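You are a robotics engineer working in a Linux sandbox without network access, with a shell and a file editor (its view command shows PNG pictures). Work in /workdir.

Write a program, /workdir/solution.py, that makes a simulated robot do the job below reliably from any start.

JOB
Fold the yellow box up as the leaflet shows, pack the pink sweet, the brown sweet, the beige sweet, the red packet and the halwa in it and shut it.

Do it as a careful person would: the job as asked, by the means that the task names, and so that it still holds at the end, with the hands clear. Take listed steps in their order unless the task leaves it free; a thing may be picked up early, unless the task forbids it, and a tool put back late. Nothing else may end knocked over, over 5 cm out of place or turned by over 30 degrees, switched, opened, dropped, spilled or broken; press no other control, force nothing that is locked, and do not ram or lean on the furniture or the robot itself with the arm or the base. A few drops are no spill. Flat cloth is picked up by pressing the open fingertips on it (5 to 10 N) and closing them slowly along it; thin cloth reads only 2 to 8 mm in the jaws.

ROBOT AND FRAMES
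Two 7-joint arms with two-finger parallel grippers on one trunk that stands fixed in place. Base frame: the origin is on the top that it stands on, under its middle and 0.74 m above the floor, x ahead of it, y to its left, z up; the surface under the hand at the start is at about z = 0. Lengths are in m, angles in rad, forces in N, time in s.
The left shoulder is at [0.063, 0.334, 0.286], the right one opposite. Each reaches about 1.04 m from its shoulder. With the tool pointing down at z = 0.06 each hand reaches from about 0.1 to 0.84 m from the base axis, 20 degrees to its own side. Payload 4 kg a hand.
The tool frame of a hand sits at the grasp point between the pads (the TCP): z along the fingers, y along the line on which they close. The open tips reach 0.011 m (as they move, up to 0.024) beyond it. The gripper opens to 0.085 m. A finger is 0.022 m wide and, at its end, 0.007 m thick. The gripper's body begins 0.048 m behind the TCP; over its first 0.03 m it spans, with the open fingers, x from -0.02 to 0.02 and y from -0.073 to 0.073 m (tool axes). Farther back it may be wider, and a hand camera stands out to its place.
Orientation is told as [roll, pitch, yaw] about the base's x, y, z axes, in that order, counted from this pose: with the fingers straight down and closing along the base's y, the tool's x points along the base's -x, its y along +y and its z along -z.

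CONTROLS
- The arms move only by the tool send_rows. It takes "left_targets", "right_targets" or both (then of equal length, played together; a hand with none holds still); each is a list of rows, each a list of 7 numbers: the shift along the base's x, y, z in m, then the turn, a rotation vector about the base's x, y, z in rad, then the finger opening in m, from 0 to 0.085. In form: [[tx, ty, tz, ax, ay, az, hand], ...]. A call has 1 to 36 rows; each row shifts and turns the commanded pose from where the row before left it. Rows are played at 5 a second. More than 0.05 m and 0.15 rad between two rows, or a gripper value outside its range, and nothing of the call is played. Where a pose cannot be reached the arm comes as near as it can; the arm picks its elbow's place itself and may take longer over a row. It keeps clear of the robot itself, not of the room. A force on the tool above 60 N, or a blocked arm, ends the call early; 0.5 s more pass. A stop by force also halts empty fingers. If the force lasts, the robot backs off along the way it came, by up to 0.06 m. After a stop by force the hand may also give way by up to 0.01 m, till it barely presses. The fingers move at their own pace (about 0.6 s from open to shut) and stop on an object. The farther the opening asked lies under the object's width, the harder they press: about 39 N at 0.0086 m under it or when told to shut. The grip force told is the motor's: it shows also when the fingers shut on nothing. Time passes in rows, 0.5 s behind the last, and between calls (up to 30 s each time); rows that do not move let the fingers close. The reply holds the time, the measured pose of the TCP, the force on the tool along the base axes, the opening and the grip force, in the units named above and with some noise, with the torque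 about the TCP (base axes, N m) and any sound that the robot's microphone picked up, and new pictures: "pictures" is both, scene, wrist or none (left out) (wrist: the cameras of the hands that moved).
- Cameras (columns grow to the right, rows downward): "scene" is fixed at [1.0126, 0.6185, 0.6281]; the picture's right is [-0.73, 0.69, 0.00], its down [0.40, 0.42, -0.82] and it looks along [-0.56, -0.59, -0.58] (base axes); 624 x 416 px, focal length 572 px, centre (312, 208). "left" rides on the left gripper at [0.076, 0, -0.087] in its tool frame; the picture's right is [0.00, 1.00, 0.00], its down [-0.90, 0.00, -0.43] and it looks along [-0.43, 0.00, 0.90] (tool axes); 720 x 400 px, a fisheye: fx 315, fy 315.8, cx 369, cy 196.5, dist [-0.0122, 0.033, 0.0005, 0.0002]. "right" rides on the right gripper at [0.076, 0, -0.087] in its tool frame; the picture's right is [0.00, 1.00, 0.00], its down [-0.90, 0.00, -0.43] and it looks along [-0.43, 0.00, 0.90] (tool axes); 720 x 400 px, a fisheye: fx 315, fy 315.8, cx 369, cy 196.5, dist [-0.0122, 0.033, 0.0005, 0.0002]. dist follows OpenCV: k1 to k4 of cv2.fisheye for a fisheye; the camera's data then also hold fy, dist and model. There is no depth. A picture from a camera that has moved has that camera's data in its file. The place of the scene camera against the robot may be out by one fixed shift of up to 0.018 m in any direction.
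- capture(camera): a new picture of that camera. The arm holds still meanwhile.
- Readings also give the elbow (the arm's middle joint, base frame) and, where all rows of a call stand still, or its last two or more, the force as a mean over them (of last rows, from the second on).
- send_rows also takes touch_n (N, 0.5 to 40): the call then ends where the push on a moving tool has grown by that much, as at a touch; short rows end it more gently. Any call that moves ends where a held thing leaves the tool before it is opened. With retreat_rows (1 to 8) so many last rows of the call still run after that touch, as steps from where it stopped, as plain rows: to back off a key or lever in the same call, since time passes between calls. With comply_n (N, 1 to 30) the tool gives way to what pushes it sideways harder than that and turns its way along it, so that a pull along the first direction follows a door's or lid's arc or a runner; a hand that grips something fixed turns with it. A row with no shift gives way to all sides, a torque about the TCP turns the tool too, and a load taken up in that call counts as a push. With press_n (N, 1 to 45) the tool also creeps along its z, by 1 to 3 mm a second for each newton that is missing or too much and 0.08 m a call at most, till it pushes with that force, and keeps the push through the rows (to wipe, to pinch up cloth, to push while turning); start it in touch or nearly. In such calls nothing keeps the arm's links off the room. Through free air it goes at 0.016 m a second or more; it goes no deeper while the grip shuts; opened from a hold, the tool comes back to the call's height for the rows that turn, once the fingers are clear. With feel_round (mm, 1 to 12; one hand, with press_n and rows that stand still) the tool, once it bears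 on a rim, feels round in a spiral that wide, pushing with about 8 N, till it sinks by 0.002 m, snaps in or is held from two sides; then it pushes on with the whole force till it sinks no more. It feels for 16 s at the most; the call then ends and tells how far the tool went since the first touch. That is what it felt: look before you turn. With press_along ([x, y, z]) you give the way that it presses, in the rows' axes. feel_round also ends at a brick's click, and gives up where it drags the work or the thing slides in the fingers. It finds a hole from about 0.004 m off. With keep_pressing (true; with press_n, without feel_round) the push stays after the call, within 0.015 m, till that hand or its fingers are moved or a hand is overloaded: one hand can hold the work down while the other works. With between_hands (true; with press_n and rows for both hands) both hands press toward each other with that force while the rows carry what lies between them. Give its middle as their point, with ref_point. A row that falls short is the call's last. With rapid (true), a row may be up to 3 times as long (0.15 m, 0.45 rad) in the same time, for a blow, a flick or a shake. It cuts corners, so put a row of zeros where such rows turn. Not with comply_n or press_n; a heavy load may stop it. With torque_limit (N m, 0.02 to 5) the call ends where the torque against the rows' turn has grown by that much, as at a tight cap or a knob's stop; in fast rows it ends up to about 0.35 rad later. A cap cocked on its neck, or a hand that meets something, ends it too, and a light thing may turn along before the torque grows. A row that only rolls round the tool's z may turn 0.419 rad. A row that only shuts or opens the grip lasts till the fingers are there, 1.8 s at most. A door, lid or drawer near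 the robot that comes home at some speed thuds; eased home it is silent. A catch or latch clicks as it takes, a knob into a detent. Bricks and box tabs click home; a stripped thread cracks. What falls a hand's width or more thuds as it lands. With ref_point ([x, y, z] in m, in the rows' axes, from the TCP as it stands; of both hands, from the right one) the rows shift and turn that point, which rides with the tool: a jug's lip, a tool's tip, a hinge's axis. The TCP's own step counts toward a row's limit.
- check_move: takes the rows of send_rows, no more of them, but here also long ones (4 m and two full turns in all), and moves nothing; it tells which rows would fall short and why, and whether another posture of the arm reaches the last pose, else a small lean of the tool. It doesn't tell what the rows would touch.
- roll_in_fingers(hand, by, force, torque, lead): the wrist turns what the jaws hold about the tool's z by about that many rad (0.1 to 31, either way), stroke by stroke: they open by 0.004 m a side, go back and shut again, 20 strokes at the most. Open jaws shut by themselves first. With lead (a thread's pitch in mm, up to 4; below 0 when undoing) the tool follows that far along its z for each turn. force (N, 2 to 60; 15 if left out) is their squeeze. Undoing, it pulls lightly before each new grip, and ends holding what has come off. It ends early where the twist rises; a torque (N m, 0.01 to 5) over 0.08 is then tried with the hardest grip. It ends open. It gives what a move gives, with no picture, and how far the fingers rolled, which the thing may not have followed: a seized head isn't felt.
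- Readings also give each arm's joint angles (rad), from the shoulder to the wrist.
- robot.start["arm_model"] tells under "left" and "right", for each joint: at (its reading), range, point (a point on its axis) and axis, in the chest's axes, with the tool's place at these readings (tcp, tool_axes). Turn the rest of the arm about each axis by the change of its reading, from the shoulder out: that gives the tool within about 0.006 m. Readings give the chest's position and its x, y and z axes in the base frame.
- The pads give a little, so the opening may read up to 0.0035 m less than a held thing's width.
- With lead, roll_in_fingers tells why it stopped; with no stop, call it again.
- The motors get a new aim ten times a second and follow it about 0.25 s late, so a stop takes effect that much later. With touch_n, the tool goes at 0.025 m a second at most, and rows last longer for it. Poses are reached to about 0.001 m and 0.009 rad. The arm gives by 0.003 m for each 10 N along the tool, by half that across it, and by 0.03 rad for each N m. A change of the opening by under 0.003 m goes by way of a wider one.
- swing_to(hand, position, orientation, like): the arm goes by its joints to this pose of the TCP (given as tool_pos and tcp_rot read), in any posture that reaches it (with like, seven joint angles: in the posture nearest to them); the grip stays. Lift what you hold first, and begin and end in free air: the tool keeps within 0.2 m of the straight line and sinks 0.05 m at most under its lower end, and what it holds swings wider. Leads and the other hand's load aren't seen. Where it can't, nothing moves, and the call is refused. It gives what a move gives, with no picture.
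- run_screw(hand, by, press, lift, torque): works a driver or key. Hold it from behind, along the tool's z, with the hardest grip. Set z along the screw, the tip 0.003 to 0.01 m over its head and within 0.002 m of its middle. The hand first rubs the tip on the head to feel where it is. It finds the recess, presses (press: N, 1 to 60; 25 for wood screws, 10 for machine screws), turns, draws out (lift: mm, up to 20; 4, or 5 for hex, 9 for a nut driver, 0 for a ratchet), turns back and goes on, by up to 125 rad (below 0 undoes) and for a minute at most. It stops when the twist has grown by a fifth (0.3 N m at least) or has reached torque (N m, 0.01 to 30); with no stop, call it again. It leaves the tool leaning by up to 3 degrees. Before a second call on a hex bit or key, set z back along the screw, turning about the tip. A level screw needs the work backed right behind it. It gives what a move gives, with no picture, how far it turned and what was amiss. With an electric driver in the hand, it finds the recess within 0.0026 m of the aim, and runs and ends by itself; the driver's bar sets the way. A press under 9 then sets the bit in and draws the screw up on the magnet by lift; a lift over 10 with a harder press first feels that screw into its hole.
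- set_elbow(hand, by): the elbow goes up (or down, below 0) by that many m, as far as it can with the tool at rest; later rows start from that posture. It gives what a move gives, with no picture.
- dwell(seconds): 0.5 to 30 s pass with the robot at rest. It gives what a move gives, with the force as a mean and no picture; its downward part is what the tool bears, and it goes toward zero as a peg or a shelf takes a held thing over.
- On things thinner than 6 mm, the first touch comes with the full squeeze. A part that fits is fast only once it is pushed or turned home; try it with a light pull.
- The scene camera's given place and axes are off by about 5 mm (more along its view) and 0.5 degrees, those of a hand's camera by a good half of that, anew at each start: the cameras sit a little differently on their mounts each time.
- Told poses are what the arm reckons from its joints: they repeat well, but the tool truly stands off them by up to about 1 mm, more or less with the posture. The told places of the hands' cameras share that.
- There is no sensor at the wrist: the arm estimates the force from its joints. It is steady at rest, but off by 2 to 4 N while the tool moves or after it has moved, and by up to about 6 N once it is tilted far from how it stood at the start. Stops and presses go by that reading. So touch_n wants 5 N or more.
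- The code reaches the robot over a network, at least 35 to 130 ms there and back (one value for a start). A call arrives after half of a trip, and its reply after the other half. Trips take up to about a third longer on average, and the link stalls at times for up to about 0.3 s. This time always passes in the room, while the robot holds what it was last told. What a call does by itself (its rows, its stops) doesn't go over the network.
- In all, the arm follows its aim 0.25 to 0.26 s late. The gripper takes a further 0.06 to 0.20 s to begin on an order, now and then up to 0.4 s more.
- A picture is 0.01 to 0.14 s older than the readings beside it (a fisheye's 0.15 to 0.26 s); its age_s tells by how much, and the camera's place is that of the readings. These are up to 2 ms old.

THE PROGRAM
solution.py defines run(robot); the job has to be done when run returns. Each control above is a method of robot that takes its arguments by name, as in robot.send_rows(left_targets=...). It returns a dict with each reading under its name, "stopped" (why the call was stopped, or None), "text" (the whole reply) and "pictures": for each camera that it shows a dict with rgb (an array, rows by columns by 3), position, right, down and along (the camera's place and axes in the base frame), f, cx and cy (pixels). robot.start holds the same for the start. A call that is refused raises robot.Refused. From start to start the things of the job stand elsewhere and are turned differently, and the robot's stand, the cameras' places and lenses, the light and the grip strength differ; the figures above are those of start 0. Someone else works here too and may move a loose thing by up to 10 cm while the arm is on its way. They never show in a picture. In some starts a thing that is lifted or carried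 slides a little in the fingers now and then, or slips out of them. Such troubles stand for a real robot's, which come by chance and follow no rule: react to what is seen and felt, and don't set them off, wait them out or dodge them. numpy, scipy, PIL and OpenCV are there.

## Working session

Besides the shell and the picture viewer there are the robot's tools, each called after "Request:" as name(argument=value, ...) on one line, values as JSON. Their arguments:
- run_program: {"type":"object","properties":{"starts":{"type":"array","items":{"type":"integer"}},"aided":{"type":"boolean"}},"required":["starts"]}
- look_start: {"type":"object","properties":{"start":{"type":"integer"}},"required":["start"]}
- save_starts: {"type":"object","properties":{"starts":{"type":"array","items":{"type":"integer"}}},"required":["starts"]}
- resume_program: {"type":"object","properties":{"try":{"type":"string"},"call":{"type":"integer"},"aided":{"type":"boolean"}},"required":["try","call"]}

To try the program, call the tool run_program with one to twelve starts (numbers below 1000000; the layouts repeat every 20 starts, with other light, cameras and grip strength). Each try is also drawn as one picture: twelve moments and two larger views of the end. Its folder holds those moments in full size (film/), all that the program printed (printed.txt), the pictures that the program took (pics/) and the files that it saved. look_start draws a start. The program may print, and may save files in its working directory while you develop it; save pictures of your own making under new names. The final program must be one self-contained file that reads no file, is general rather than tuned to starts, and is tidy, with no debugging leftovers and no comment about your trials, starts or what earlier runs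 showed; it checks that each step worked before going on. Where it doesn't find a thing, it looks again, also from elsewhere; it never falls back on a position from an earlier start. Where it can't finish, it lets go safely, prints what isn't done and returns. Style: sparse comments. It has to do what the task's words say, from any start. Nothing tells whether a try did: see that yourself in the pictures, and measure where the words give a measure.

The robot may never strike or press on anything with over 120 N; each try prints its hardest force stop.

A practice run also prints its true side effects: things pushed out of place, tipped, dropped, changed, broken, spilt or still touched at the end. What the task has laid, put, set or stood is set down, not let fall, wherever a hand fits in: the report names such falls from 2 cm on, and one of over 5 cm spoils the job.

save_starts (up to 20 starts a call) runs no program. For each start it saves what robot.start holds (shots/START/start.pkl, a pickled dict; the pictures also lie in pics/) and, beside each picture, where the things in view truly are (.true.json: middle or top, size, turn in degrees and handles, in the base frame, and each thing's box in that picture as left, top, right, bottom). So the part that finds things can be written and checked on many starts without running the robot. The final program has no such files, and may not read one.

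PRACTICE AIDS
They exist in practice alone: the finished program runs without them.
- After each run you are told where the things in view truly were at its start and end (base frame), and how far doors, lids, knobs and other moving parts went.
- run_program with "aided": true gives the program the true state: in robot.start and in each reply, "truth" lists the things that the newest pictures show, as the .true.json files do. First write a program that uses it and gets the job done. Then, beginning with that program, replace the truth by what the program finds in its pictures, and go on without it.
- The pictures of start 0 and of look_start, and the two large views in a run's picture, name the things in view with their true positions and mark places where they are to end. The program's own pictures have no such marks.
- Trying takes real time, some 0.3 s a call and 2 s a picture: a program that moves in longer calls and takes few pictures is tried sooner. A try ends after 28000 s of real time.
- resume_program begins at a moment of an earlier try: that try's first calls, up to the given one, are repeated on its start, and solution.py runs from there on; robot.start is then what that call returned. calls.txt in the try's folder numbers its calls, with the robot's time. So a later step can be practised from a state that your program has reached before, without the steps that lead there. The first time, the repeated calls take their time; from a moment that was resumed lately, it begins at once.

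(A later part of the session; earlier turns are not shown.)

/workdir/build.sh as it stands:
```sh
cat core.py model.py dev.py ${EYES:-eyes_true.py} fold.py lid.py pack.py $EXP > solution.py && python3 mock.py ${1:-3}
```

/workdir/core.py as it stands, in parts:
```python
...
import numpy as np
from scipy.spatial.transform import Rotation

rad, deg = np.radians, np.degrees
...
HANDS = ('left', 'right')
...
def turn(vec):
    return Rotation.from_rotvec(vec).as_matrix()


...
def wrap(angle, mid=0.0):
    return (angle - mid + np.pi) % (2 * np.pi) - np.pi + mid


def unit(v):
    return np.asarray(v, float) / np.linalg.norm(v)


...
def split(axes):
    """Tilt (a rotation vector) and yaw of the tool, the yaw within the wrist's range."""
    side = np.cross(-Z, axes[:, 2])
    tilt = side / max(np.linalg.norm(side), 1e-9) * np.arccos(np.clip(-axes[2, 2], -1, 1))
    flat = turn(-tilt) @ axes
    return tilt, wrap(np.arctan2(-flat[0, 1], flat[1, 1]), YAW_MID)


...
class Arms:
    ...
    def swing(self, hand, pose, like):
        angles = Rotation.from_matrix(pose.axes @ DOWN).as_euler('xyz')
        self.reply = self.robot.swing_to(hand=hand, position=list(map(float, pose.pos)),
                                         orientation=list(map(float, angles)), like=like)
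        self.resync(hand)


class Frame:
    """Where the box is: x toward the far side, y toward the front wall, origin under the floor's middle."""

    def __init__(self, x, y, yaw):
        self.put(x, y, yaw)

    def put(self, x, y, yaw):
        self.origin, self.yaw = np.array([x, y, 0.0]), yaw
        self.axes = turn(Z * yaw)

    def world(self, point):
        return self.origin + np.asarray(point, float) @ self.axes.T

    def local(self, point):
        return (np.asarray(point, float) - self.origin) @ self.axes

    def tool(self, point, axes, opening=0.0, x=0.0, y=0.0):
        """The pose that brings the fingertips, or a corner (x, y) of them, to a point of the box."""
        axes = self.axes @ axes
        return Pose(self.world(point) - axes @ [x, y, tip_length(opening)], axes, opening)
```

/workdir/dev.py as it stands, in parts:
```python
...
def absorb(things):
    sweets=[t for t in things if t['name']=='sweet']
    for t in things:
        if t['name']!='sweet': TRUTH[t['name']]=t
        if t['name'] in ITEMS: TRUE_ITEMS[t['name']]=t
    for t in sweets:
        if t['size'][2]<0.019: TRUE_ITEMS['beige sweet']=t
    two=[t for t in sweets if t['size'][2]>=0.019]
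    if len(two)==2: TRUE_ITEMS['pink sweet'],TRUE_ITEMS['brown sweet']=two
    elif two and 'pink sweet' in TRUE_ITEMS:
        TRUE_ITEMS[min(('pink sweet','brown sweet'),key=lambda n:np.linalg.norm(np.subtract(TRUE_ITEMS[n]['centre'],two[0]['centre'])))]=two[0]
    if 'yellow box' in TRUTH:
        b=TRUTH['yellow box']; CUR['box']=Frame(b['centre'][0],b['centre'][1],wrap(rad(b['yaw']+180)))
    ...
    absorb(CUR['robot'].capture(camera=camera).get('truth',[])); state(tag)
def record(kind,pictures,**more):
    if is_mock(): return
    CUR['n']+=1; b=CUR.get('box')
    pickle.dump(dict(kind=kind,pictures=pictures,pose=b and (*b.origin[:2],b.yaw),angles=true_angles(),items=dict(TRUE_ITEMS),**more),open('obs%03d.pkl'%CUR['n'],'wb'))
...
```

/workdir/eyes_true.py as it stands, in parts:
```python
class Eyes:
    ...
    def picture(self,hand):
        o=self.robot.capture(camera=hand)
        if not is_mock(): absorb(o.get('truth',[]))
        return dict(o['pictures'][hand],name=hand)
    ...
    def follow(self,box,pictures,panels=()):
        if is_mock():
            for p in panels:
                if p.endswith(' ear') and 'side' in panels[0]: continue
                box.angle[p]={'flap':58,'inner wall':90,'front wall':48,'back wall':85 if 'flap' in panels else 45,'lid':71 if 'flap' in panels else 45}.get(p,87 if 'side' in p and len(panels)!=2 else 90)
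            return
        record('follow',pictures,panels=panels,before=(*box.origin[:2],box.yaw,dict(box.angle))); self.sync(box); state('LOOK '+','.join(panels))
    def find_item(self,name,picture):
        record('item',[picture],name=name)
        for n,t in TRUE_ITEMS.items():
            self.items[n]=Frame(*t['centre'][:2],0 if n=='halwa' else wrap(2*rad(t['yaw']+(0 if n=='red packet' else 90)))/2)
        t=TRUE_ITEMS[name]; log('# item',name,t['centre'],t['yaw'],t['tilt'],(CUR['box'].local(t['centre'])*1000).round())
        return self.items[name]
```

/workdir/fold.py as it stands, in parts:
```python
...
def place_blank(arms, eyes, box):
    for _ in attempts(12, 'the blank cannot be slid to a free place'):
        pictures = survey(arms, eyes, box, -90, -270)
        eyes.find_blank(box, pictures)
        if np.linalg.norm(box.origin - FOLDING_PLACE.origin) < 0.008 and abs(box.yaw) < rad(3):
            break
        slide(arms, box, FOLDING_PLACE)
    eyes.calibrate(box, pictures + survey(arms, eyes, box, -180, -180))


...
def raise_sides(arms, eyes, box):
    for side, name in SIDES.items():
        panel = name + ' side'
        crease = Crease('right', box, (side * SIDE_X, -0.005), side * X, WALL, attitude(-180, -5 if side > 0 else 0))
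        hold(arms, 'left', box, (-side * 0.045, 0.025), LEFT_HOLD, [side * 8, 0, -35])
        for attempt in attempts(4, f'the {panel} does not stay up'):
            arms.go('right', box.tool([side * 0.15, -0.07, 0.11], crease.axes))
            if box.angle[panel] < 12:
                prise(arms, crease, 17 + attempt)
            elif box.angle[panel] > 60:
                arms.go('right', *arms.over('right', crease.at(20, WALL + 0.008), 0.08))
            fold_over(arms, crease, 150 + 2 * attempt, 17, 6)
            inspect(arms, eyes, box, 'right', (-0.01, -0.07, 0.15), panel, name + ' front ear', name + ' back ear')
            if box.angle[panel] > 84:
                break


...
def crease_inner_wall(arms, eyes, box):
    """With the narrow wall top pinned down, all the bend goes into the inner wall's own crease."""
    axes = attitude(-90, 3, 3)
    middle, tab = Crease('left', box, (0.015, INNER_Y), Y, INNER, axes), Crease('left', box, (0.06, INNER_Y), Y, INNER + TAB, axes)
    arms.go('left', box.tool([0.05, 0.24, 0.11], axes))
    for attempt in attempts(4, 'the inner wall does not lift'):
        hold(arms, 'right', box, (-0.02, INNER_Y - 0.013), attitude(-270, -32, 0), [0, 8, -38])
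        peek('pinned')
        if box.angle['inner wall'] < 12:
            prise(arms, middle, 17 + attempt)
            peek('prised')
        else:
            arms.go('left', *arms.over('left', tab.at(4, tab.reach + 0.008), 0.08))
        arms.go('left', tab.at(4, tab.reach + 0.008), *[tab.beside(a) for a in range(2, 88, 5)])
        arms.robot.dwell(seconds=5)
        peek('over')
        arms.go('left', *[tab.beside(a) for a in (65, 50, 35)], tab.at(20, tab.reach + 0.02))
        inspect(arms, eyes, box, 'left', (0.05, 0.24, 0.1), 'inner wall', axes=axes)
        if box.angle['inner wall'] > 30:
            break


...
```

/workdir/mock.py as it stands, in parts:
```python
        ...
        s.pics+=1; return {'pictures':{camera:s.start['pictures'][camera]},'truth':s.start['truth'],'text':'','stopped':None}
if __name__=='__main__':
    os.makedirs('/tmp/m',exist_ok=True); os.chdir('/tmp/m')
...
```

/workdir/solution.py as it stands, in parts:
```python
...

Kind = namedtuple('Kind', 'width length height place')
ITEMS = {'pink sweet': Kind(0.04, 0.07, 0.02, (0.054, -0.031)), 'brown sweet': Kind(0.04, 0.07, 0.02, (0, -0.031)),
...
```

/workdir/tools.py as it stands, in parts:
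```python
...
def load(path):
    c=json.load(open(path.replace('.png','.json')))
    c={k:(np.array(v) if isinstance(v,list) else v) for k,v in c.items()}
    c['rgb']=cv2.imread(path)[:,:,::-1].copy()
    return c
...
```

View /workdir/v/a.png

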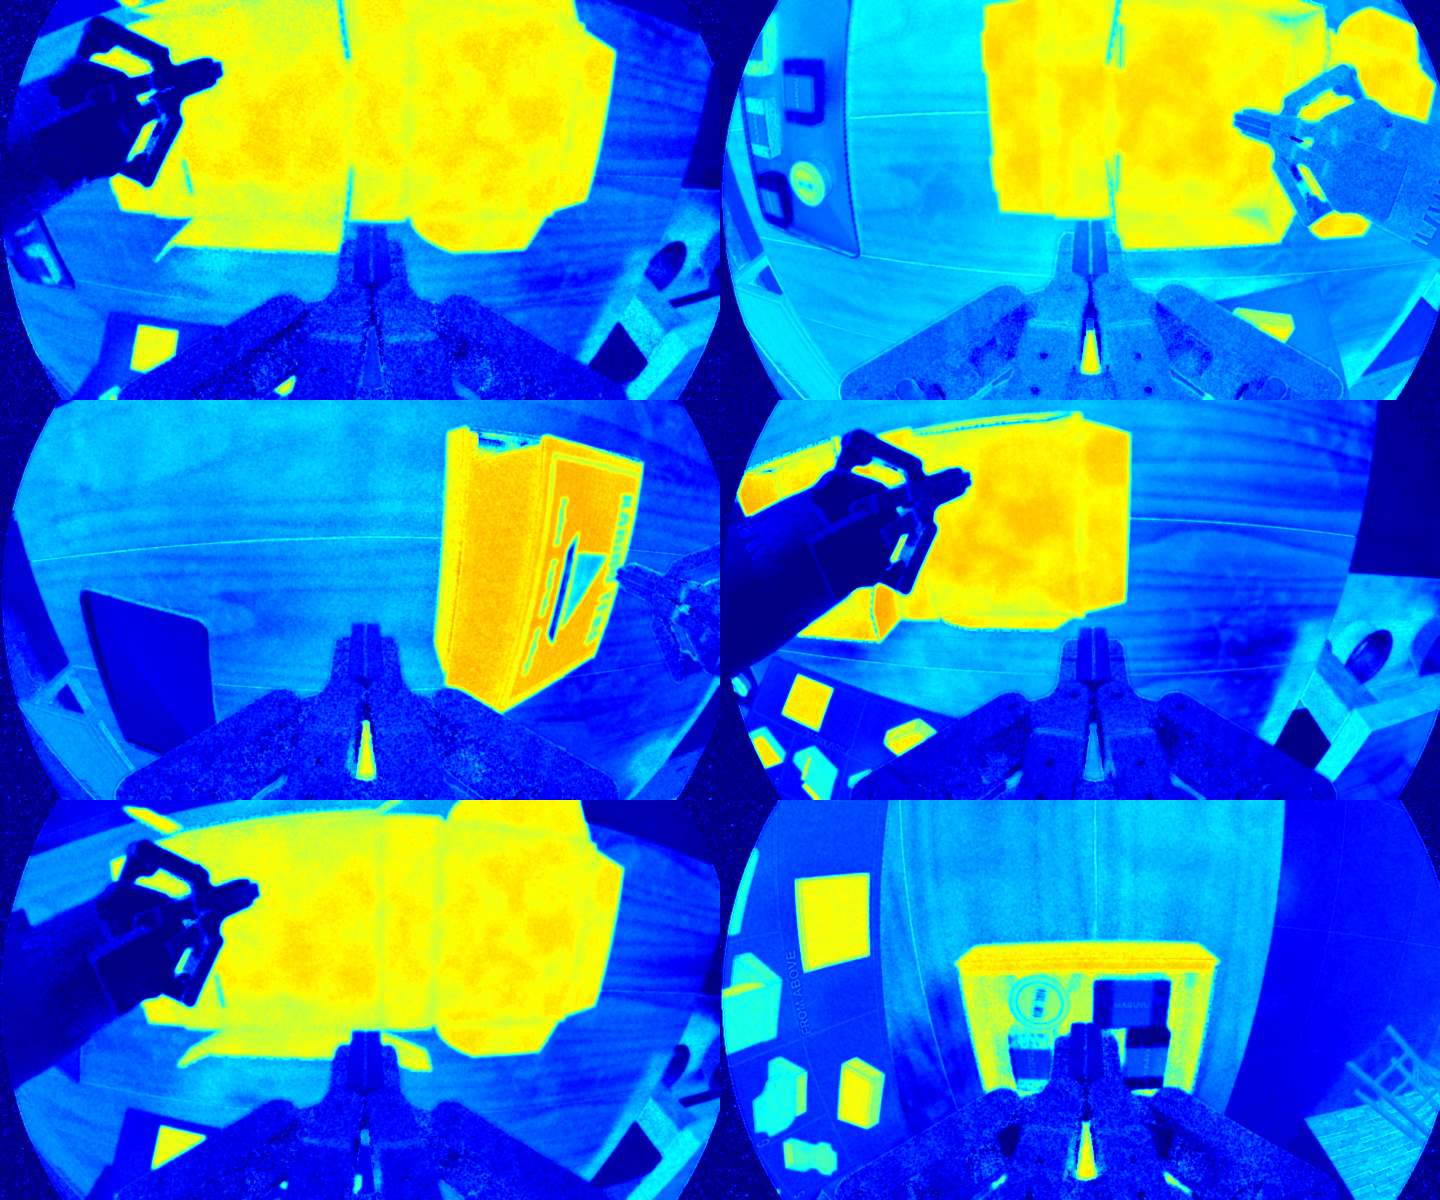

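```bash
cd /workdir && cat > model.py <<'E'


SIDE_X, FRONT_Y, EAR_Y, WING_X, INNER_Y, LID_END = 0.0965, 0.0815, 0.0785, 0.0926, 0.136, -0.283
CARD, HINGE_Z, WALL, INNER, TAB, LID, TUCK = 0.003, 0.0015, 0.048, 0.047, 0.003, 0.1537, 0.038
SIDES = {1: 'far', -1: 'near'}

Kind = namedtuple('Kind', 'width length height place')
ITEMS = {'pink sweet': Kind(0.04, 0.07, 0.02, (0.054, -0.031)), 'brown sweet': Kind(0.04, 0.07, 0.02, (0, -0.031)),
         'beige sweet': Kind(0.04, 0.07, 0.018, (-0.054, -0.031)), 'red packet': Kind(0.066, 0.046, 0.02, (0.038, 0.034)),
         'halwa': Kind(0.052, 0.052, 0.021, (-0.04, 0.035))}


class Failed(Exception):
    pass


def cutting_plan():
    """Each panel's parent and its outline on the flat blank, in mm; the first two corners span its crease."""
    def strip(x0, y0, x1, y1):
        return [(-x0, y0), (x0, y0), (x1, y1), (-x1, y1)]

    plan = {'floor': (None, strip(96.5, -81.5, 96.5, 81.5)),
            'front wall': ('floor', strip(96, 81.5, 96, 129.3)),
            'wall top': ('front wall', strip(92.5, 129.3, 92.5, 136.3)),
            'inner wall': ('wall top', strip(92.5, 136.3, 91, 183)),
            'back wall': ('floor', strip(96, -81.5, 96, -129.3)),
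            'lid': ('back wall', strip(92.6, -129.3, 92.6, -283)),
            'flap': ('lid', strip(88.5, -283, 77, -321))}
    for sign, side in SIDES.items():
        for name, parent, outline in (
                ('side', 'floor', [(96.5, -78.5), (96.5, 78.5), (144.5, 78.5), (144.5, -78.5)]),
                ('front ear', side + ' side', [(98, 78.5), (142, 78.5), (142, 120), (131.5, 138), (98, 138)]),
                ('back ear', side + ' side', [(98, -78.5), (142, -78.5), (142, -113), (131.5, -132), (98, -132)]),
                ('tab', 'inner wall', [(34, 183), (70, 183), (68, 186), (36, 186)]),
                ('wing', 'lid', [(92.6, -272), (92.6, -133), (103, -139), (117, -154), (131, -177), (131, -258)])):
            plan[f'{side} {name}'] = parent, [(sign * x, y) for x, y in outline]
    return {name: (parent, np.c_[np.array(outline) / 1000, np.full(len(outline), HINGE_Z)])
            for name, (parent, outline) in plan.items()}


PLAN = cutting_plan()
PANELS = list(PLAN)


class Box(Frame):
    def __init__(self):
        super().__init__(0, 0, 0)
        self.angle = dict.fromkeys(PANELS, 0.0)

    def state(self, **angles):
        return np.array([*self.origin[:2], self.yaw, *rad(list({**self.angle, **angles}.values()))])

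    def adopt(self, state):
        self.put(*state[:2], wrap(state[2]))
        self.angle = dict(zip(PANELS, deg(state[3:])))


class Card:
    """The blank as jointed slabs. A state is x, y, yaw and the creases' angles."""

    def __init__(self):
        self.parents = [parent and PANELS.index(parent) for parent, _ in PLAN.values()]
        self.pivots = np.array([outline[0] for _, outline in PLAN.values()])
        self.planes = np.tile([0, 0, 1, CARD], (len(PLAN), 8, 1))
        self.planes[:, 1] = [0, 0, -1, 0]
        self.cut = np.zeros(self.planes.shape[:2], bool)
        hinges, rim = [], []
        for i, (name, (_, outline)) in enumerate(PLAN.items()):
            creases = [other[0] for child, (parent, other) in PLAN.items() if name in (child, parent) and 'tab' not in child]
            for j, (a, b) in enumerate(zip(outline, np.roll(outline, -1, 0))):
                out = unit(np.cross(b - a, Z))
                out *= np.sign(out @ (a - outline.mean(0)))
                self.planes[i, j + 2] = [*out, out @ a]
                self.cut[i, j + 2] = not any(abs(out @ (point - a)) < 1e-5 and j % 1 == 0 and self.along(point, out, name)
                                             for point in creases)
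                count = round(np.linalg.norm(b - a) / 0.007)
                rim += [[i, *(a + (k + 0.5) / count * (b - a) + Z * face), *unit(b - a)]
                        for k in range(count) for face in (-CARD / 2, CARD / 2)]
            hinges.append(np.cross(Z, self.planes[i, 2, :3]))
E
python3 - <<'E'
s=open('/workdir/model.py').read()
a=s.index('class Card:')
s=s[:a]+'''class Card:
    """The blank as jointed slabs. A state is x, y, yaw and the creases' angles."""

    def __init__(self):
        self.planes = np.tile([0, 0, 1, CARD], (len(PLAN), 8, 1))
        self.planes[:, 1] = [0, 0, -1, 0]
        self.cut = np.zeros(self.planes.shape[:2], bool)
        owner, rim, tangent = [], [], []
        for i, (name, (_, outline)) in enumerate(PLAN.items()):
            creases = [other[:2] for child, (parent, other) in PLAN.items() if name in (child, parent) and 'tab' not in child]
            for j, (a, b) in enumerate(zip(outline, np.roll(outline, -1, 0))):
                out = unit(np.cross(b - a, Z))
                out *= np.sign(out @ (a - outline.mean(0)))
                self.planes[i, j + 2] = [*out, out @ a]
                self.cut[i, j + 2] = not any(np.allclose((crease - a) @ out, 0) for crease in creases)
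                count = round(np.linalg.norm(b - a) / 0.007)
                rim += [a + (k + 0.5) / count * (b - a) + Z * face for k in range(count) for face in (-CARD / 2, CARD / 2)]
                owner += [i] * 2 * count
                tangent += [unit(b - a)] * 2 * count
        self.owner, self.rim, self.tangent = np.array(owner), np.array(rim), np.array(tangent)
        self.hinges = np.cross(Z, self.planes[:, 2, :3])

    def fold(self, state, camera):
        """The turn and the shift that take each panel from the flat blank into a camera's axes."""
        position, axes = camera
        turns, shifts = turn(self.hinges * state[3:, None]), np.zeros((len(PLAN), 3))
        turns[0], shifts[0] = axes.T @ turn(Z * state[2]), ([*state[:2], 0] - position) @ axes
        for i, (parent, outline) in list(enumerate(PLAN.values()))[1:]:
            j = PANELS.index(parent)
            shifts[i] = shifts[j] + turns[j] @ (outline[0] - turns[i] @ outline[0])
            turns[i] = turns[j] @ turns[i]
        return turns, shifts

    def rays(self, folded, chosen=slice(None)):
        turns, shifts = (part[self.owner[chosen]] for part in folded)
        return unit(np.einsum('nij,nj->ni', turns, self.rim[chosen]) + shifts)

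    def looks_yellow(self, folded, rays):
        """Whether each ray first meets a face of the card, and not a cut edge or the room."""
        normals = np.einsum('pij,pkj->pki', folded[0], self.planes[..., :3])
        offsets = self.planes[..., 3] + np.einsum('pki,pi->pk', normals, folded[1])
        nearness = (normals / (offsets[..., None] + 1e-12)).astype(np.float32) @ rays.T.astype(np.float32)
        facing = offsets < 0
        leave = nearness.max(1, initial=0, where=~facing[..., None])
        face = nearness.min(1, initial=1e6, where=(facing & ~self.cut)[..., None])
        enter = np.minimum(face, nearness.min(1, initial=1e6, where=(facing & self.cut)[..., None]))
        enter[enter <= leave] = 0
        first = enter.argmax(0), np.arange(len(rays))
        return (enter[first] > 0) & (enter[first] == face[first])
'''
open('/workdir/model.py','w').write(s)
s=open('/workdir/core.py').read()
s=s.replace("return np.asarray(v, float) / np.linalg.norm(v)","return np.asarray(v, float) / np.linalg.norm(v, axis=-1, keepdims=True)")
s=s.replace("from scipy.spatial","from scipy.optimize import least_squares\nfrom scipy.spatial")
open('/workdir/core.py','w').write(s)
E
cat > sight.py <<'E'


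class Sight:
    """One picture, with how yellow it is and where a gripper hides the view."""

    def __init__(self, picture, mount):
        self.picture, self.mount, self.f = picture, mount, picture['f']
        self.rgb = cv2.GaussianBlur(np.float32(picture['rgb']), (0, 0), 0.6)
        r, g, b = cv2.split(self.rgb)
        self.yellow = np.clip(((g - 0.3 * r - 0.7 * b) / (r + 12) - 0.12) / 0.14, 0, 1)
        dark = np.uint8((self.rgb.max(2) < 110) & (r - b < 0.42 * r + 5))
        dark = cv2.morphologyEx(cv2.medianBlur(dark, 5), cv2.MORPH_OPEN, np.ones((8, 8)))
        self.clear = 1 - np.float32(cv2.dilate(dark, np.ones((11, 11)), borderValue=1))

    def camera(self, change=0):
        axes, mount = np.array([self.picture[key] for key in ('right', 'down', 'along')]).T, self.mount + change
        return self.picture['position'] + axes @ mount[3:], axes @ turn(mount[:3])

    def sample(self, image, rays):
        lens, (x, y, z) = self.picture, np.moveaxis(np.atleast_2d(rays), -1, 0)
        radius = np.hypot(x, y) + 1e-9
        angle = np.minimum(np.arctan2(radius, z), 1.4)
        bent = angle * np.polyval([*lens['dist'][::-1], 1], angle ** 2) if lens.get('model') == 'fisheye' else np.tan(angle)
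        columns, rows = lens['cx'] + self.f * bent * x / radius, lens['cy'] + lens.get('fy', self.f) * bent * y / radius
        values = cv2.remap(image, np.float32(columns), np.float32(rows), cv2.INTER_LINEAR)
        return values.reshape(rays.shape[:-1] + image.shape[2:])

    def at(self, image, points):
        position, axes = self.camera()
        return self.sample(image, (points - position) @ axes)


Edges = namedtuple('Edges', 'chosen rays across offsets strength')


class BoxFinder:
    """Fits the jointed card to the borders of the yellow in pictures."""

    def __init__(self):
        self.card = Card()

    def edges(self, sight, state, reach):
        """The borders that should show, and the best step from yellow within so many pixels of each."""
        card, folded = self.card, self.card.fold(state, sight.camera())
        rays = card.rays(folded)
        tangents = np.einsum('nij,nj->ni', folded[0][card.owner], card.tangent)
        across, chosen = unit(np.cross(rays, tangents)) / sight.f, np.flatnonzero(sight.sample(sight.clear, rays) > 0.5)

        def change(pixels):
            ray, step = rays[chosen], pixels * across[chosen]
            return np.subtract(*card.looks_yellow(folded, np.r_[ray - step, ray + step]).reshape(2, -1) * 1)

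        way = change(0.3)
        chosen, way = chosen[way != 0], way[way != 0]
        across[chosen] *= way[:, None]
        chosen = chosen[change(2) > 0]
        if not len(chosen):
            return Edges(chosen, rays[:0], rays[:0], *np.zeros((2, 0)))
        steps = np.arange(-reach - 2.5, reach + 2.6, 0.5)
        profile = sight.sample(sight.yellow, rays[chosen, None] + across[chosen, None] * steps[:, None])
        fall = cv2.filter2D(profile, -1, np.array([[1, 1, 1, 1, 0.5, 0, -0.5, -1, -1, -1, -1]]) / 4.5)[:, 5:-5]
        fall *= 1 - 0.3 * (steps[5:-5] / reach) ** 2
        return Edges(chosen, rays[chosen], across[chosen] * sight.f ** 2, steps[5:-5][fall.argmax(1)], fall.max(1))

    def score(self, sights, state, reach=2):
        """How many borders are where the state wants them, less those that are missing; and the share found."""
        found = np.clip(np.concatenate([self.edges(sight, state, reach).strength for sight in sights]) / 0.5, 0, 1)
        return (2 * found - 1).sum(), found.sum() / max(len(found), 40)

    def refine(self, sights, state, free, reaches, mounts=()):
        """Least squares on the free parts of the state, and on the given cameras' mounts."""
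        slack = np.r_[np.array([0.02, 0.02, 0.1] + [0.2] * len(PLAN))[free], ([0.006] * 3 + [0.003] * 3) * len(mounts), 0.5]

        def misfit(x):
            changed, parts = state.copy(), []
            changed[free] += (x * slack)[:len(free)]
            moves = {id(mount): move for mount, move in zip(mounts, (x * slack)[len(free):-1].reshape(-1, 6))}
            for sight, edges in zip(sights, seen):
                rays = self.card.rays(self.card.fold(changed, sight.camera(moves.get(id(sight.mount), 0))), edges.chosen)
                parts.append((((rays - edges.rays) * edges.across).sum(1) - edges.offsets + x[-1]) * (edges.strength > 0.25))
            pixels = np.concatenate(parts) / (0.4 + reach / 8)
            return np.r_[np.sign(pixels) * np.sqrt(np.log1p(pixels ** 2)), x + np.r_[np.zeros(len(free)), drift, 0]]

        state, free = state.copy(), list(free)
        for reach in reaches:
            seen = [self.edges(sight, state, reach) for sight in sights]
            drift = np.ravel(mounts) / slack[len(free):-1]
            step = least_squares(misfit, np.zeros(len(slack)), method='lm', max_nfev=8 * len(slack), ftol=1e-3).x * slack
            state[free] += step[:len(free)]
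            for mount, move in zip(mounts, step[len(free):-1].reshape(-1, 6)):
                mount += move
        return state

    def search(self, sights, state, span, spin):
        """The best place on a grid round the state: yellow on the panels, and none on the table beside them."""
        turns, shifts = self.card.fold(np.r_[0, 0, 0, state[3:]], (np.zeros(3), np.eye(3)))
        on = np.concatenate([(0.75 * self.card.rim[self.card.owner == i][::9] + 0.25 * outline.mean(0)) @ turns[i].T + shifts[i]
                             for i, (_, outline) in enumerate(PLAN.values())])
        table = np.stack(np.meshgrid(np.arange(-0.18, 0.19, 0.025), np.arange(-0.36, 0.23, 0.025), 0), -1).reshape(-1, 3)
        gap = (np.linalg.norm((table[:, None] - on)[..., :2], axis=2) - 0.4 * on[:, 2]).min(1)
        points = np.r_[on, table[(gap > 0.03) & (gap < 0.055)]]
        weights = np.where(np.arange(len(points)) < len(on), 1, -1.5)
        maps = [cv2.GaussianBlur((sight.yellow - 0.4) * sight.clear, (0, 0), 3) for sight in sights]
        state = state.copy()
        for span, spin, count in ((span, spin, round(span / 0.018)), (0.016, 0.12, 4)):
            grid = np.linspace(-span, span, 2 * count + 1)
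            places = np.stack(np.meshgrid(state[0] + grid, state[1] + grid, 0), -1).reshape(-1, 3)
            yaws = state[2] + np.linspace(-spin, spin, max(9, round(spin / 0.06)))
            scores = np.array([sum(sight.at(image, places[:, None] + points @ turn(Z * yaw).T) @ weights
                                   for sight, image in zip(sights, maps)) for yaw in yaws])
            i, j = np.unravel_index(scores.argmax(), scores.shape)
            state[:3] = *places[j, :2], yaws[i]
        return state

    def scan(self, sights, state, index):
        reach = np.ptp(PLAN[PANELS[index - 3]][1] @ self.card.planes[index - 3, 2, :3])
        tries = np.tile(state, (round(2.9 * reach / 0.0035), 1))
        tries[:, index] = np.linspace(*(rad([-70, 110]) if 'ear' in PANELS[index - 3].split() else rad([0, 125])), len(tries))
        return max([state, *tries], key=lambda s: self.score(sights, s, 3)[0] - 3 * abs(s[index] - state[index]))

    def fit(self, sights, state, free):
        state = self.refine(sights, state, [0, 1, 2], (14, 6))
        for index in free:
            state = self.scan(sights, state, index)
        return self.refine(sights, state, [0, 1, 2, *free], (6, 3, 2))
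E
cat > t_cal.py <<'E'
import pickle,glob,time,sys
exec(open('core.py').read()+open('model.py').read()+open('sight.py').read())
np.set_printoptions(precision=2,suppress=True,linewidth=200)
F=BoxFinder()
def draw(sight,state,reach=3):
    im=cv2.resize(sight.picture['rgb'][:,:,::-1],None,fx=2,fy=2,interpolation=cv2.INTER_CUBIC)
    e=F.edges(sight,state,reach); H,W=sight.yellow.shape
    uv=sight.sample(np.float32(np.dstack(np.meshgrid(np.arange(W),np.arange(H)))),e.rays) if len(e.rays) else []
    for p,s in zip(uv,e.strength): cv2.circle(im,(int(p[0]*2+1),int(p[1]*2+1)),2,(255,0,0) if s>0.25 else (0,0,255),-1)
    return im
def calibrate(run):
    o=[o for o in (pickle.load(open(f,'rb')) for f in sorted(glob.glob(f'runs/{run}/obs*.pkl'))) if o['kind']=='calibrate'][0]
    mounts={h:np.zeros(6) for h in HANDS}
    sights=[Sight(p,mounts[p['name']]) for p in o['pictures']]
    st=np.r_[o['pose'],np.zeros(len(PLAN))]
    s0=F.refine(sights,st,[0,1,2],(14,6))
    s1=F.refine(sights,s0,[0,1,2],(8,4,3,2),list(mounts.values()))
    return o,mounts,sights,s0,s1
if __name__=='__main__':
  res={}
  for n in (0,2,4,7,11,18):
    t=time.time(); o,mounts,sights,s0,s1=calibrate(f'030_start{n}')
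    u=np.array([1000,1000,deg(1)])
    print(n,'before',(s0[:3]-o['pose'])*u,'after',(s1[:3]-o['pose'])*u,np.array(F.score(sights,s1)),*[np.r_[deg(m[:3]),m[3:]*1000] for m in mounts.values()],'%.1fs'%(time.time()-t))
    for s in sights:
        fo=F.card.fold(s1,s.camera()); e=F.edges(s,s1,4); P=np.einsum('nij,nj->ni',fo[0][F.card.owner[e.chosen]],F.card.rim[e.chosen])+fo[1][F.card.owner[e.chosen]]
        for c,off,stg,p in zip(e.chosen,e.offsets,e.strength,P):
            if stg>0.4 and F.card.rim[c][2]>0.002: res.setdefault((PANELS[F.card.owner[c]].replace('far ','').replace('near ',''),round(abs(F.card.rim[c][0])*1000),round(F.card.rim[c][1]*1000)),[]).append(off*np.linalg.norm(p)/s.f*1000)
  last=None
  for k in sorted(res):
    if len(res[k])<4: continue
    if k[0]!=last: print('\n'+k[0],end=': '); last=k[0]
    print('(%d,%d)%+.1f'%(k[1],k[2],np.median(res[k])),end=' ')
  cv2.imwrite('v/a.png',np.vstack([draw(s,s1)[:560] for s in sights[2:]]))
E
python3 t_cal.py
```

```text
0 before [-0.25 -0.22 -0.12] after [-0.76 -0.72 -0.32] [629.25   1.  ] [-0.59  0.01  0.03  1.23 -1.12 -0.56] [-0.19  0.2  -0.27 -2.1   0.9  -1.08] 0.4s
2 before [ 1.64 -0.42 -0.18] after [ 0.38 -0.71  0.12] [658.28   0.98] [-0.54  0.3  -0.3  -2.9  -1.03 -3.7 ] [-0.39 -0.2  -0.21  3.19 -1.76  3.37] 0.5s
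4 before [-1.13  0.66 -0.29] after [-1.06 -0.84 -0.4 ] [637.74   1.  ] [-0.22  0.15  0.33  0.38 -0.01 -3.59] [-0.24  0.02 -0.09  0.4  -1.43 -2.18] 0.4s
7 before [0.98 0.68 0.27] after [-1.12  0.86  0.46] [636.28   0.99] [-0.67 -0.08  0.15  0.01  2.29 -5.94] [-0.4  -0.26 -0.3   1.07 -0.93  4.91] 0.5s
11 before [-0.89  2.28  0.51] after [ 0.18 -1.12  0.51] [596.21   1.  ] [-0.25  0.41  0.13  0.31  1.32 -2.56] [-0.05  0.14 -0.49 -1.69  0.41 -4.07] 0.4s
18 before [-0.27  0.55  0.24] after [ 0.82 -1.81 -0.1 ] [656.6    0.99] [-0.09 -0.22  0.58  3.13  1.43 -0.15] [-0.17 -0.28 -0.24 -1.08 -0.49  1.46] 0.5s

back ear: (101,-132)+0.0 (108,-132)+1.1 (115,-132)+1.1 (121,-132)+1.2 (128,-132)+1.1 (133,-129)+1.5 (137,-122)+1.2 (140,-116)+0.7 (142,-110)+0.7 (142,-103)+0.7 (142,-96)+0.7 (142,-89)+0.7 (142,-82)+0.6 
flap: (4,-321)+0.8 (10,-321)+0.7 (11,-321)+1.0 (18,-321)+0.8 (24,-321)+0.8 (32,-321)+0.8 (38,-321)+0.8 (46,-321)+0.8 (52,-321)+0.6 (53,-321)+1.1 (60,-321)+0.8 (66,-321)+0.7 (74,-321)+0.5 (78,-318)-0.8 (80,-312)-0.8 (82,-305)-0.8 (84,-299)-1.0 (86,-292)-1.1 (88,-286)-1.1 
front ear: (98,135)-1.1 (101,138)+0.6 (108,138)+1.1 (115,138)+1.1 (121,138)+1.1 (128,138)+1.1 (133,135)+0.7 (137,129)+0.6 (140,123)+0.0 (142,82)+0.7 (142,89)+0.5 (142,96)+0.5 (142,103)+0.6 (142,110)+0.5 (142,117)+0.0 
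front wall: (92,129)+2.1 
inner wall: (4,183)+0.7 (11,183)+0.7 (18,183)+0.7 (24,183)+0.7 (25,183)+0.7 (32,183)+0.7 (74,183)+0.7 (80,183)+0.7 (88,183)+0.6 (91,173)+0.5 (91,180)+0.0 (92,140)+1.1 (92,146)+1.1 (92,153)+0.9 (92,160)+0.7 (92,166)+0.6 
lid: (89,-283)+0.0 (93,-280)+0.0 (93,-273)+2.4 (93,-133)+1.1 
side: (144,-75)+0.0 (144,-68)+0.0 (144,-61)+0.0 (144,-54)+0.0 (144,-46)+0.0 (144,-39)+0.0 (144,-32)+0.0 (144,-25)+0.0 (144,-18)+0.0 (144,-11)+0.0 (144,-4)+0.0 (144,4)+0.0 (144,11)+0.0 (144,18)+0.0 (144,25)+0.0 (144,32)+0.0 (144,39)+0.0 (144,46)+0.6 (144,54)+0.6 (144,61)+0.0 (144,68)+0.0 (144,75)+0.0 
tab: (35,184)+0.0 (39,186)+0.5 (46,186)+0.7 (52,186)+0.7 (58,186)+0.7 (65,186)+0.7 (69,184)+1.0 
wall top: (92,133)+1.3 
wing: (95,-134)-0.5 (96,-271)+2.2 (100,-138)+0.0 (102,-268)+2.1 (105,-142)+1.1 (109,-266)+2.2 (110,-147)+1.6 (115,-264)+2.2 (115,-152)+1.3 (119,-157)+0.7 (121,-262)+1.9 (122,-163)+1.1 (126,-168)+0.7 (128,-259)+1.7 (129,-174)+0.5 (131,-255)+0.8 (131,-248)+0.8 (131,-241)+1.0 (131,-234)+0.9 (131,-228)+1.0 (131,-221)+1.1 (131,-214)+1.0 (131,-207)+0.8 (131,-201)+1.0 (131,-194)+0.7 (131,-187)+1.0 (131,-180)+0.7 
```

```bash
cd /workdir && python3 - <<'E'
s=open('model.py').read()
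s=s.replace("strip(92.5, 129.3, 92.5, 136.3)","strip(93, 129.3, 93, 136.3)").replace("strip(92.5, 136.3, 91, 183)","strip(93, 136.3, 90.6, 183)")
s=s.replace("strip(88.5, -283, 77, -321)","strip(86.7, -283, 75.5, -321)").replace("(144.5, 78.5), (144.5, -78.5)","(144, 78.5), (144, -78.5)")
s=s.replace("(142, 120), (131.5, 138), (98, 138)","(142, 119), (131.5, 138.4), (98, 138.4)").replace("(131.5, -132), (98, -132)","(132, -132.4), (98, -132.4)")
s=s.replace("[(92.6, -272), (92.6, -133), (103, -139), (117, -154), (131, -177), (131, -258)]","[(92.6, -273.5), (92.6, -133.5), (103, -139), (117, -153), (131, -177), (131, -259.3)]")
open('model.py','w').write(s)
s=open('sight.py').read()
a=s.index('    def refine'); b=s.index('    def search')
s=s[:a]+'''    def refine(self, sights, start, loose, reaches, mounts=()):
        """Least squares on the pose, on the creases that are loose by so many rad, and on the given cameras' mounts."""
        slack = np.r_[0.02, 0.02, 0.1, np.broadcast_to(loose, len(PLAN)), ([0.006] * 3 + [0.003] * 3) * len(mounts), 0.5]
        free, values = np.flatnonzero(slack), np.r_[start, np.ravel(mounts), 0]

        def settle(x):
            changed = values.copy()
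            changed[free] += x * slack[free]
            for mount, new in zip(mounts, changed[len(start):-1].reshape(-1, 6)):
                mount[:] = new
            return changed[:len(start)], changed[-1]

        def misfit(x):
            state, bleed = settle(x)
            pixels = np.concatenate([
                (((self.card.rays(self.card.fold(state, sight.camera()), edges.chosen) - edges.rays) * edges.across).sum(1)
                 - edges.offsets + bleed) * (edges.strength > 0.25) for sight, edges in zip(sights, seen)]) / (0.4 + reach / 8)
            return np.r_[0.4 * np.sign(pixels) * np.sqrt(np.log1p(pixels ** 2)), x]

        x = np.zeros(len(free))
        for reach in reaches:
            seen = [self.edges(sight, settle(x)[0], reach) for sight in sights]
            x = least_squares(misfit, x, max_nfev=8, ftol=1e-3).x
        return settle(x)[0]

'''+s[b:]
a=s.index('    def scan')
s=s[:a]+'''    def scan(self, sights, state, panel):
        index = PANELS.index(panel)
        length = np.ptp(PLAN[panel][1] @ self.card.planes[index, 2, :3])
        angles = np.arange(*rad([-70, 110] if panel.endswith(' ear') else [0, 125]), 0.0035 / length)
        tries = np.tile(state, (len(angles), 1))
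        tries[:, index + 3] = angles
        return max([state, *tries], key=lambda other: self.score(sights, other, 3)[0] - 3 * np.abs(other - state).sum())

    def fit(self, sights, state, moved):
        state = self.refine(sights, state, 0, (14, 6))
        for panel in moved:
            state = self.scan(sights, state, panel)
        loose = [0.15 if panel in moved else 0.04 * (abs(angle) > 0.1) for panel, angle in zip(PANELS, state[3:])]
        return self.refine(sights, state, loose, (6, 3, 2))

    def follow(self, box, sights, expected, span=0.12, spin=0.5):
        """Updates the box from pictures, each panel that was worked on tried as expected and as it was before."""
        starts = [box.state(**expected), box.state()][:1 + bool(expected)]
        for lost in (False, True):
            fits = [self.fit(sights, self.search(sights, start, span, spin) if lost else start, expected) for start in starts]
            (_, share), best = max(((self.score(sights, state), state) for state in fits), key=lambda pair: pair[0])
            if share > 0.7:
                box.adopt(best)
                return True
        self.last = best
        return False
'''
s=s.replace("""    def camera(self, change=0):
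        axes, mount = np.array([self.picture[key] for key in ('right', 'down', 'along')]).T, self.mount + change
        return self.picture['position'] + axes @ mount[3:], axes @ turn(mount[:3])""","""    def camera(self):
        axes = np.array([self.picture[key] for key in ('right', 'down', 'along')]).T
        return self.picture['position'] + axes @ self.mount[3:], axes @ turn(self.mount[:3])""")
open('sight.py','w').write(s)
s=open('t_cal.py').read()
s=s.replace("F.refine(sights,st,[0,1,2],(14,6))","F.refine(sights,st,0,(14,6))").replace("F.refine(sights,s0,[0,1,2],","F.refine(sights,s0,0,")
open('t_cal.py','w').write(s)
E
cat > t_fol.py <<'E'
from t_cal import *
def short(p): return ''.join(w[0] for w in p.split()) if ' ' in p else p
EXPECT={'side':88,'ear':82,'inner wall':43,'front wall':50,'wing':102,'flap':59,'back wall':42,'lid':43}
ims=[]
for run in sys.argv[1:]:
    cal='030_start11' if run[:3] in('031','032','033','034') else run
    _,mounts,*_=calibrate(cal)
    for f in sorted(glob.glob(f'runs/{run}/obs*.pkl')):
        o=pickle.load(open(f,'rb'))
        if o['kind']!='follow': continue
        box=Box(); box.put(*o['before'][:3]); box.angle.update(o['before'][3])
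        exp={p:(-30 if p.endswith(' ear') and 'side' in o['panels'][0] else [v for k,v in EXPECT.items() if p.endswith(k)][0]) for p in o['panels']}
        if len(exp)==4: exp={p:v for p,v in sorted(exp.items(),key=lambda kv:not kv[0].endswith('side'))}
        if o['panels']==('front wall',): exp={}; 
        if 'flap' in exp and len(exp)>1: exp={'back wall':88,'lid':68,'flap':59}
        sights=[Sight(p,mounts[p['name']]) for p in o['pictures']]
        t=time.time(); ok=F.follow(box,sights,exp)
        if not ok: box.adopt(F.last)
        d=(box.state()[:3]-o['pose'])*[1000,1000,deg(1)]
        print(f[5:-4],ok,'%.1fs'%(time.time()-t),np.array(F.score(sights,box.state())),d.round(1),' '.join('%s=%.0f/%.0f'%(short(p),box.angle[p],a) for p,a in o['angles'].items() if p in exp or abs(a-box.angle[p])>4))
        im=draw(sights[0],box.state()); cv2.putText(im,f[5:-4],(5,40),0,1.2,(0,255,255),2); cv2.imwrite('v/f_%s_%s.png'%(run,f[-7:-4]),im)
E
python3 t_cal.py | head -6; python3 t_fol.py 030_start0 030_start7 030_start18 034_start11
```

```text
0 before [-0.24 -0.21 -0.04] after [-0.69 -0.69 -0.34] [625.77   1.  ] [-0.26  0.01  0.04  1.23  0.74  0.06] [-0.14  0.04 -0.2  -1.18  1.31 -0.58] 0.3s
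2 before [ 1.38 -0.37 -0.16] after [ 0.38 -0.67  0.1 ] [655.44   0.99] [-0.27  0.24 -0.3  -2.42  0.32 -2.54] [-0.12 -0.11 -0.18  2.3  -0.46  4.33] 0.3s
4 before [-1.16  0.38 -0.29] after [-1.01 -0.59 -0.34] [633.58   1.  ] [-0.04  0.18  0.26  0.16  0.92 -2.63] [-0.05 -0.02 -0.09  0.47 -0.38 -1.22] 0.3s
7 before [0.94 0.07 0.23] after [-0.93  0.76  0.51] [636.71   1.  ] [-0.32  0.05  0.09 -0.5   4.02 -3.88] [-0.13 -0.05 -0.26 -0.72  0.07  5.48] 0.3s
11 before [-0.77  1.8   0.56] after [-0.02 -1.01  0.44] [586.51   1.  ] [-0.1   0.33  0.17  0.92  2.17 -2.12] [-0.05 -0.05 -0.4  -0.43  0.5  -3.2 ] 0.3s
18 before [-0.32  0.5   0.16] after [ 0.84 -1.66 -0.02] [658.82   1.  ] [-0.03 -0.07  0.52  2.25  1.45  1.03] [ 0.01 -0.21 -0.23 -1.8   0.28  2.39] 0.3s
030_start0/obs005 True 0.6s [189.62   0.98] [-1.  -0.6 -0.2] fs=92/92 ffe=-34/-37 fbe=4/-70
030_start0/obs006 True 0.6s [188.59   0.96] [ 0.9 -0.4 -0.2] ns=92/92 nfe=-38/-37 fbe=-70/-37 nbe=-39/-69
030_start0/obs007 True 0.6s [170.62   0.96] [-0.8 -1.7 -0.3] fs=86/86 ns=85/86 fbe=86/83 nbe=85/83
030_start0/obs008 True 0.6s [155.46   0.92] [-2.2  0.1 -0.1] fs=84/83 ns=85/84 ffe=82/82 nfe=83/83
030_start0/obs009 True 0.3s [150.64   0.95] [-0.8  1.3  0. ] fs=93/92 ns=92/92
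030_start0/obs010 True 0.2s [62.81  0.99] [ 0.2 -2.7 -0.1] iw=11/14
030_start0/obs011 True 0.1s [43.23  0.98] [ 0.5  3.7 -0.1] iw=23/19
030_start0/obs012 True 0.1s [178.26   0.99] [-2.   2.6 -0.3] wt=80/73 iw=100/106
030_start7/obs005 True 0.6s [185.74   0.96] [-0.7  0.9 -0. ] fs=90/89 ffe=-26/-27 fbe=-27/-60
030_start7/obs006 True 0.5s [189.44   0.95] [-1.7  1.5  0.1] ns=91/90 nfe=-31/-30 fbe=-60/-27 nbe=-31/-60
030_start7/obs007 True 0.6s [183.59   0.95] [-2.5 -0.5 -0. ] fs=83/83 ns=85/85 fbe=87/84 nbe=85/83
030_start7/obs008 True 0.6s [164.05   0.91] [-3.5 -0.5  0.1] fs=81/81 ns=83/83 ffe=82/81 nfe=84/84
030_start7/obs009 True 0.3s [158.7    0.94] [-2.5  0.4  0.3] fs=90/90 ns=91/91
030_start7/obs010 True 0.1s [42.  1.] [0.9 1.7 0.3] iw=21/17
030_start7/obs011 True 0.0s [168.87   0.98] [-2.2  3.5  0.2] wt=80/70 iw=100/109
030_start18/obs006 True 0.5s [193.08   0.98] [-0.6 -2.9 -0.6] fs=90/90 ffe=-29/-30 fbe=-33/-65
030_start18/obs007 True 0.5s [190.54   0.95] [ 1.1 -2.  -0.5] ns=92/91 nfe=-35/-35 fbe=-65/-30 nbe=-36/-67
030_start18/obs008 True 0.6s [190.89   0.96] [ 0.4 -1.7 -0.5] fs=81/83 ns=86/86 fbe=84/82 nbe=83/82
030_start18/obs009 True 0.6s [159.27   0.92] [-2.7 -2.2 -0.5] fs=83/82 ns=85/84 ffe=81/82 nfe=83/83
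030_start18/obs010 True 0.3s [153.48   0.94] [-0.9 -0.8 -0.4] fs=92/90 ns=92/92
030_start18/obs011 True 0.2s [51.51  0.99] [-0.8 -4.2 -0.5] iw=12/13
030_start18/obs012 True 0.1s [41.14  0.99] [-1.5  0.2 -0.5] iw=14/15
030_start18/obs013 True 0.1s [40.31  0.99] [-0.5 -0.4 -0.5] iw=15/16
030_start18/obs014 True 0.0s [117.13   0.84] [-0.3  2.8 -0.3] fw=90/51 wt=80/54 iw=100/38
034_start11/obs001 True 0.1s [36.65  0.93] [2.8 4.3 1. ] iw=92/43
034_start11/obs002 True 0.1s [107.43   0.97] [ 1.  -0.5  0.5] wt=1/9 iw=85/85
034_start11/obs003 True 0.3s [63.18  0.89] [ 0.6 -0.1  0.3] ns=88/84 nfe=81/94 fw=51/51 wt=9/1 iw=72/85
034_start11/obs004 True 0.1s [156.46   0.97] [0.4 2.6 0.1] wt=80/85 iw=100/94
034_start11/obs005 True 0.0s [165.1    0.98] [-0.8  0.7  0.2] 
034_start11/obs006 True 0.0s [125.31   0.97] [-1.  -1.5  0.4] 
034_start11/obs007 True 0.2s [170.07   0.94] [-1.8 -2.  -0.1] fw=104/102
034_start11/obs008 True 0.1s [166.27   0.87] [-0.8 -2.1 -0.3] 
034_start11/obs009 True 0.2s [169.79   0.87] [-0.8 -1.5  0.5] nw=104/102
034_start11/obs010 True 0.2s [138.66   0.93] [-1.5 -1.4  0.3] flap=59/59
034_start11/obs011 True 0.4s [58.  1.] [0.3 0.2 0.4] nbe=83/89 bw=42/42 lid=43/43
034_start11/obs034 True 0.1s [73.99  1.  ] [-0.2 -1.4  0.5] 
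034_start11/obs035 True 0.7s [110.53   0.94] [-0.3 -0.3  0.5] fbe=85/90 nbe=85/90 bw=91/90 lid=65/66 flap=43/59
034_start11/obs036 True 0.6s [172.12   0.99] [-1.  -0.3 -0.4] bw=89/89 lid=106/90 flap=59/90
```

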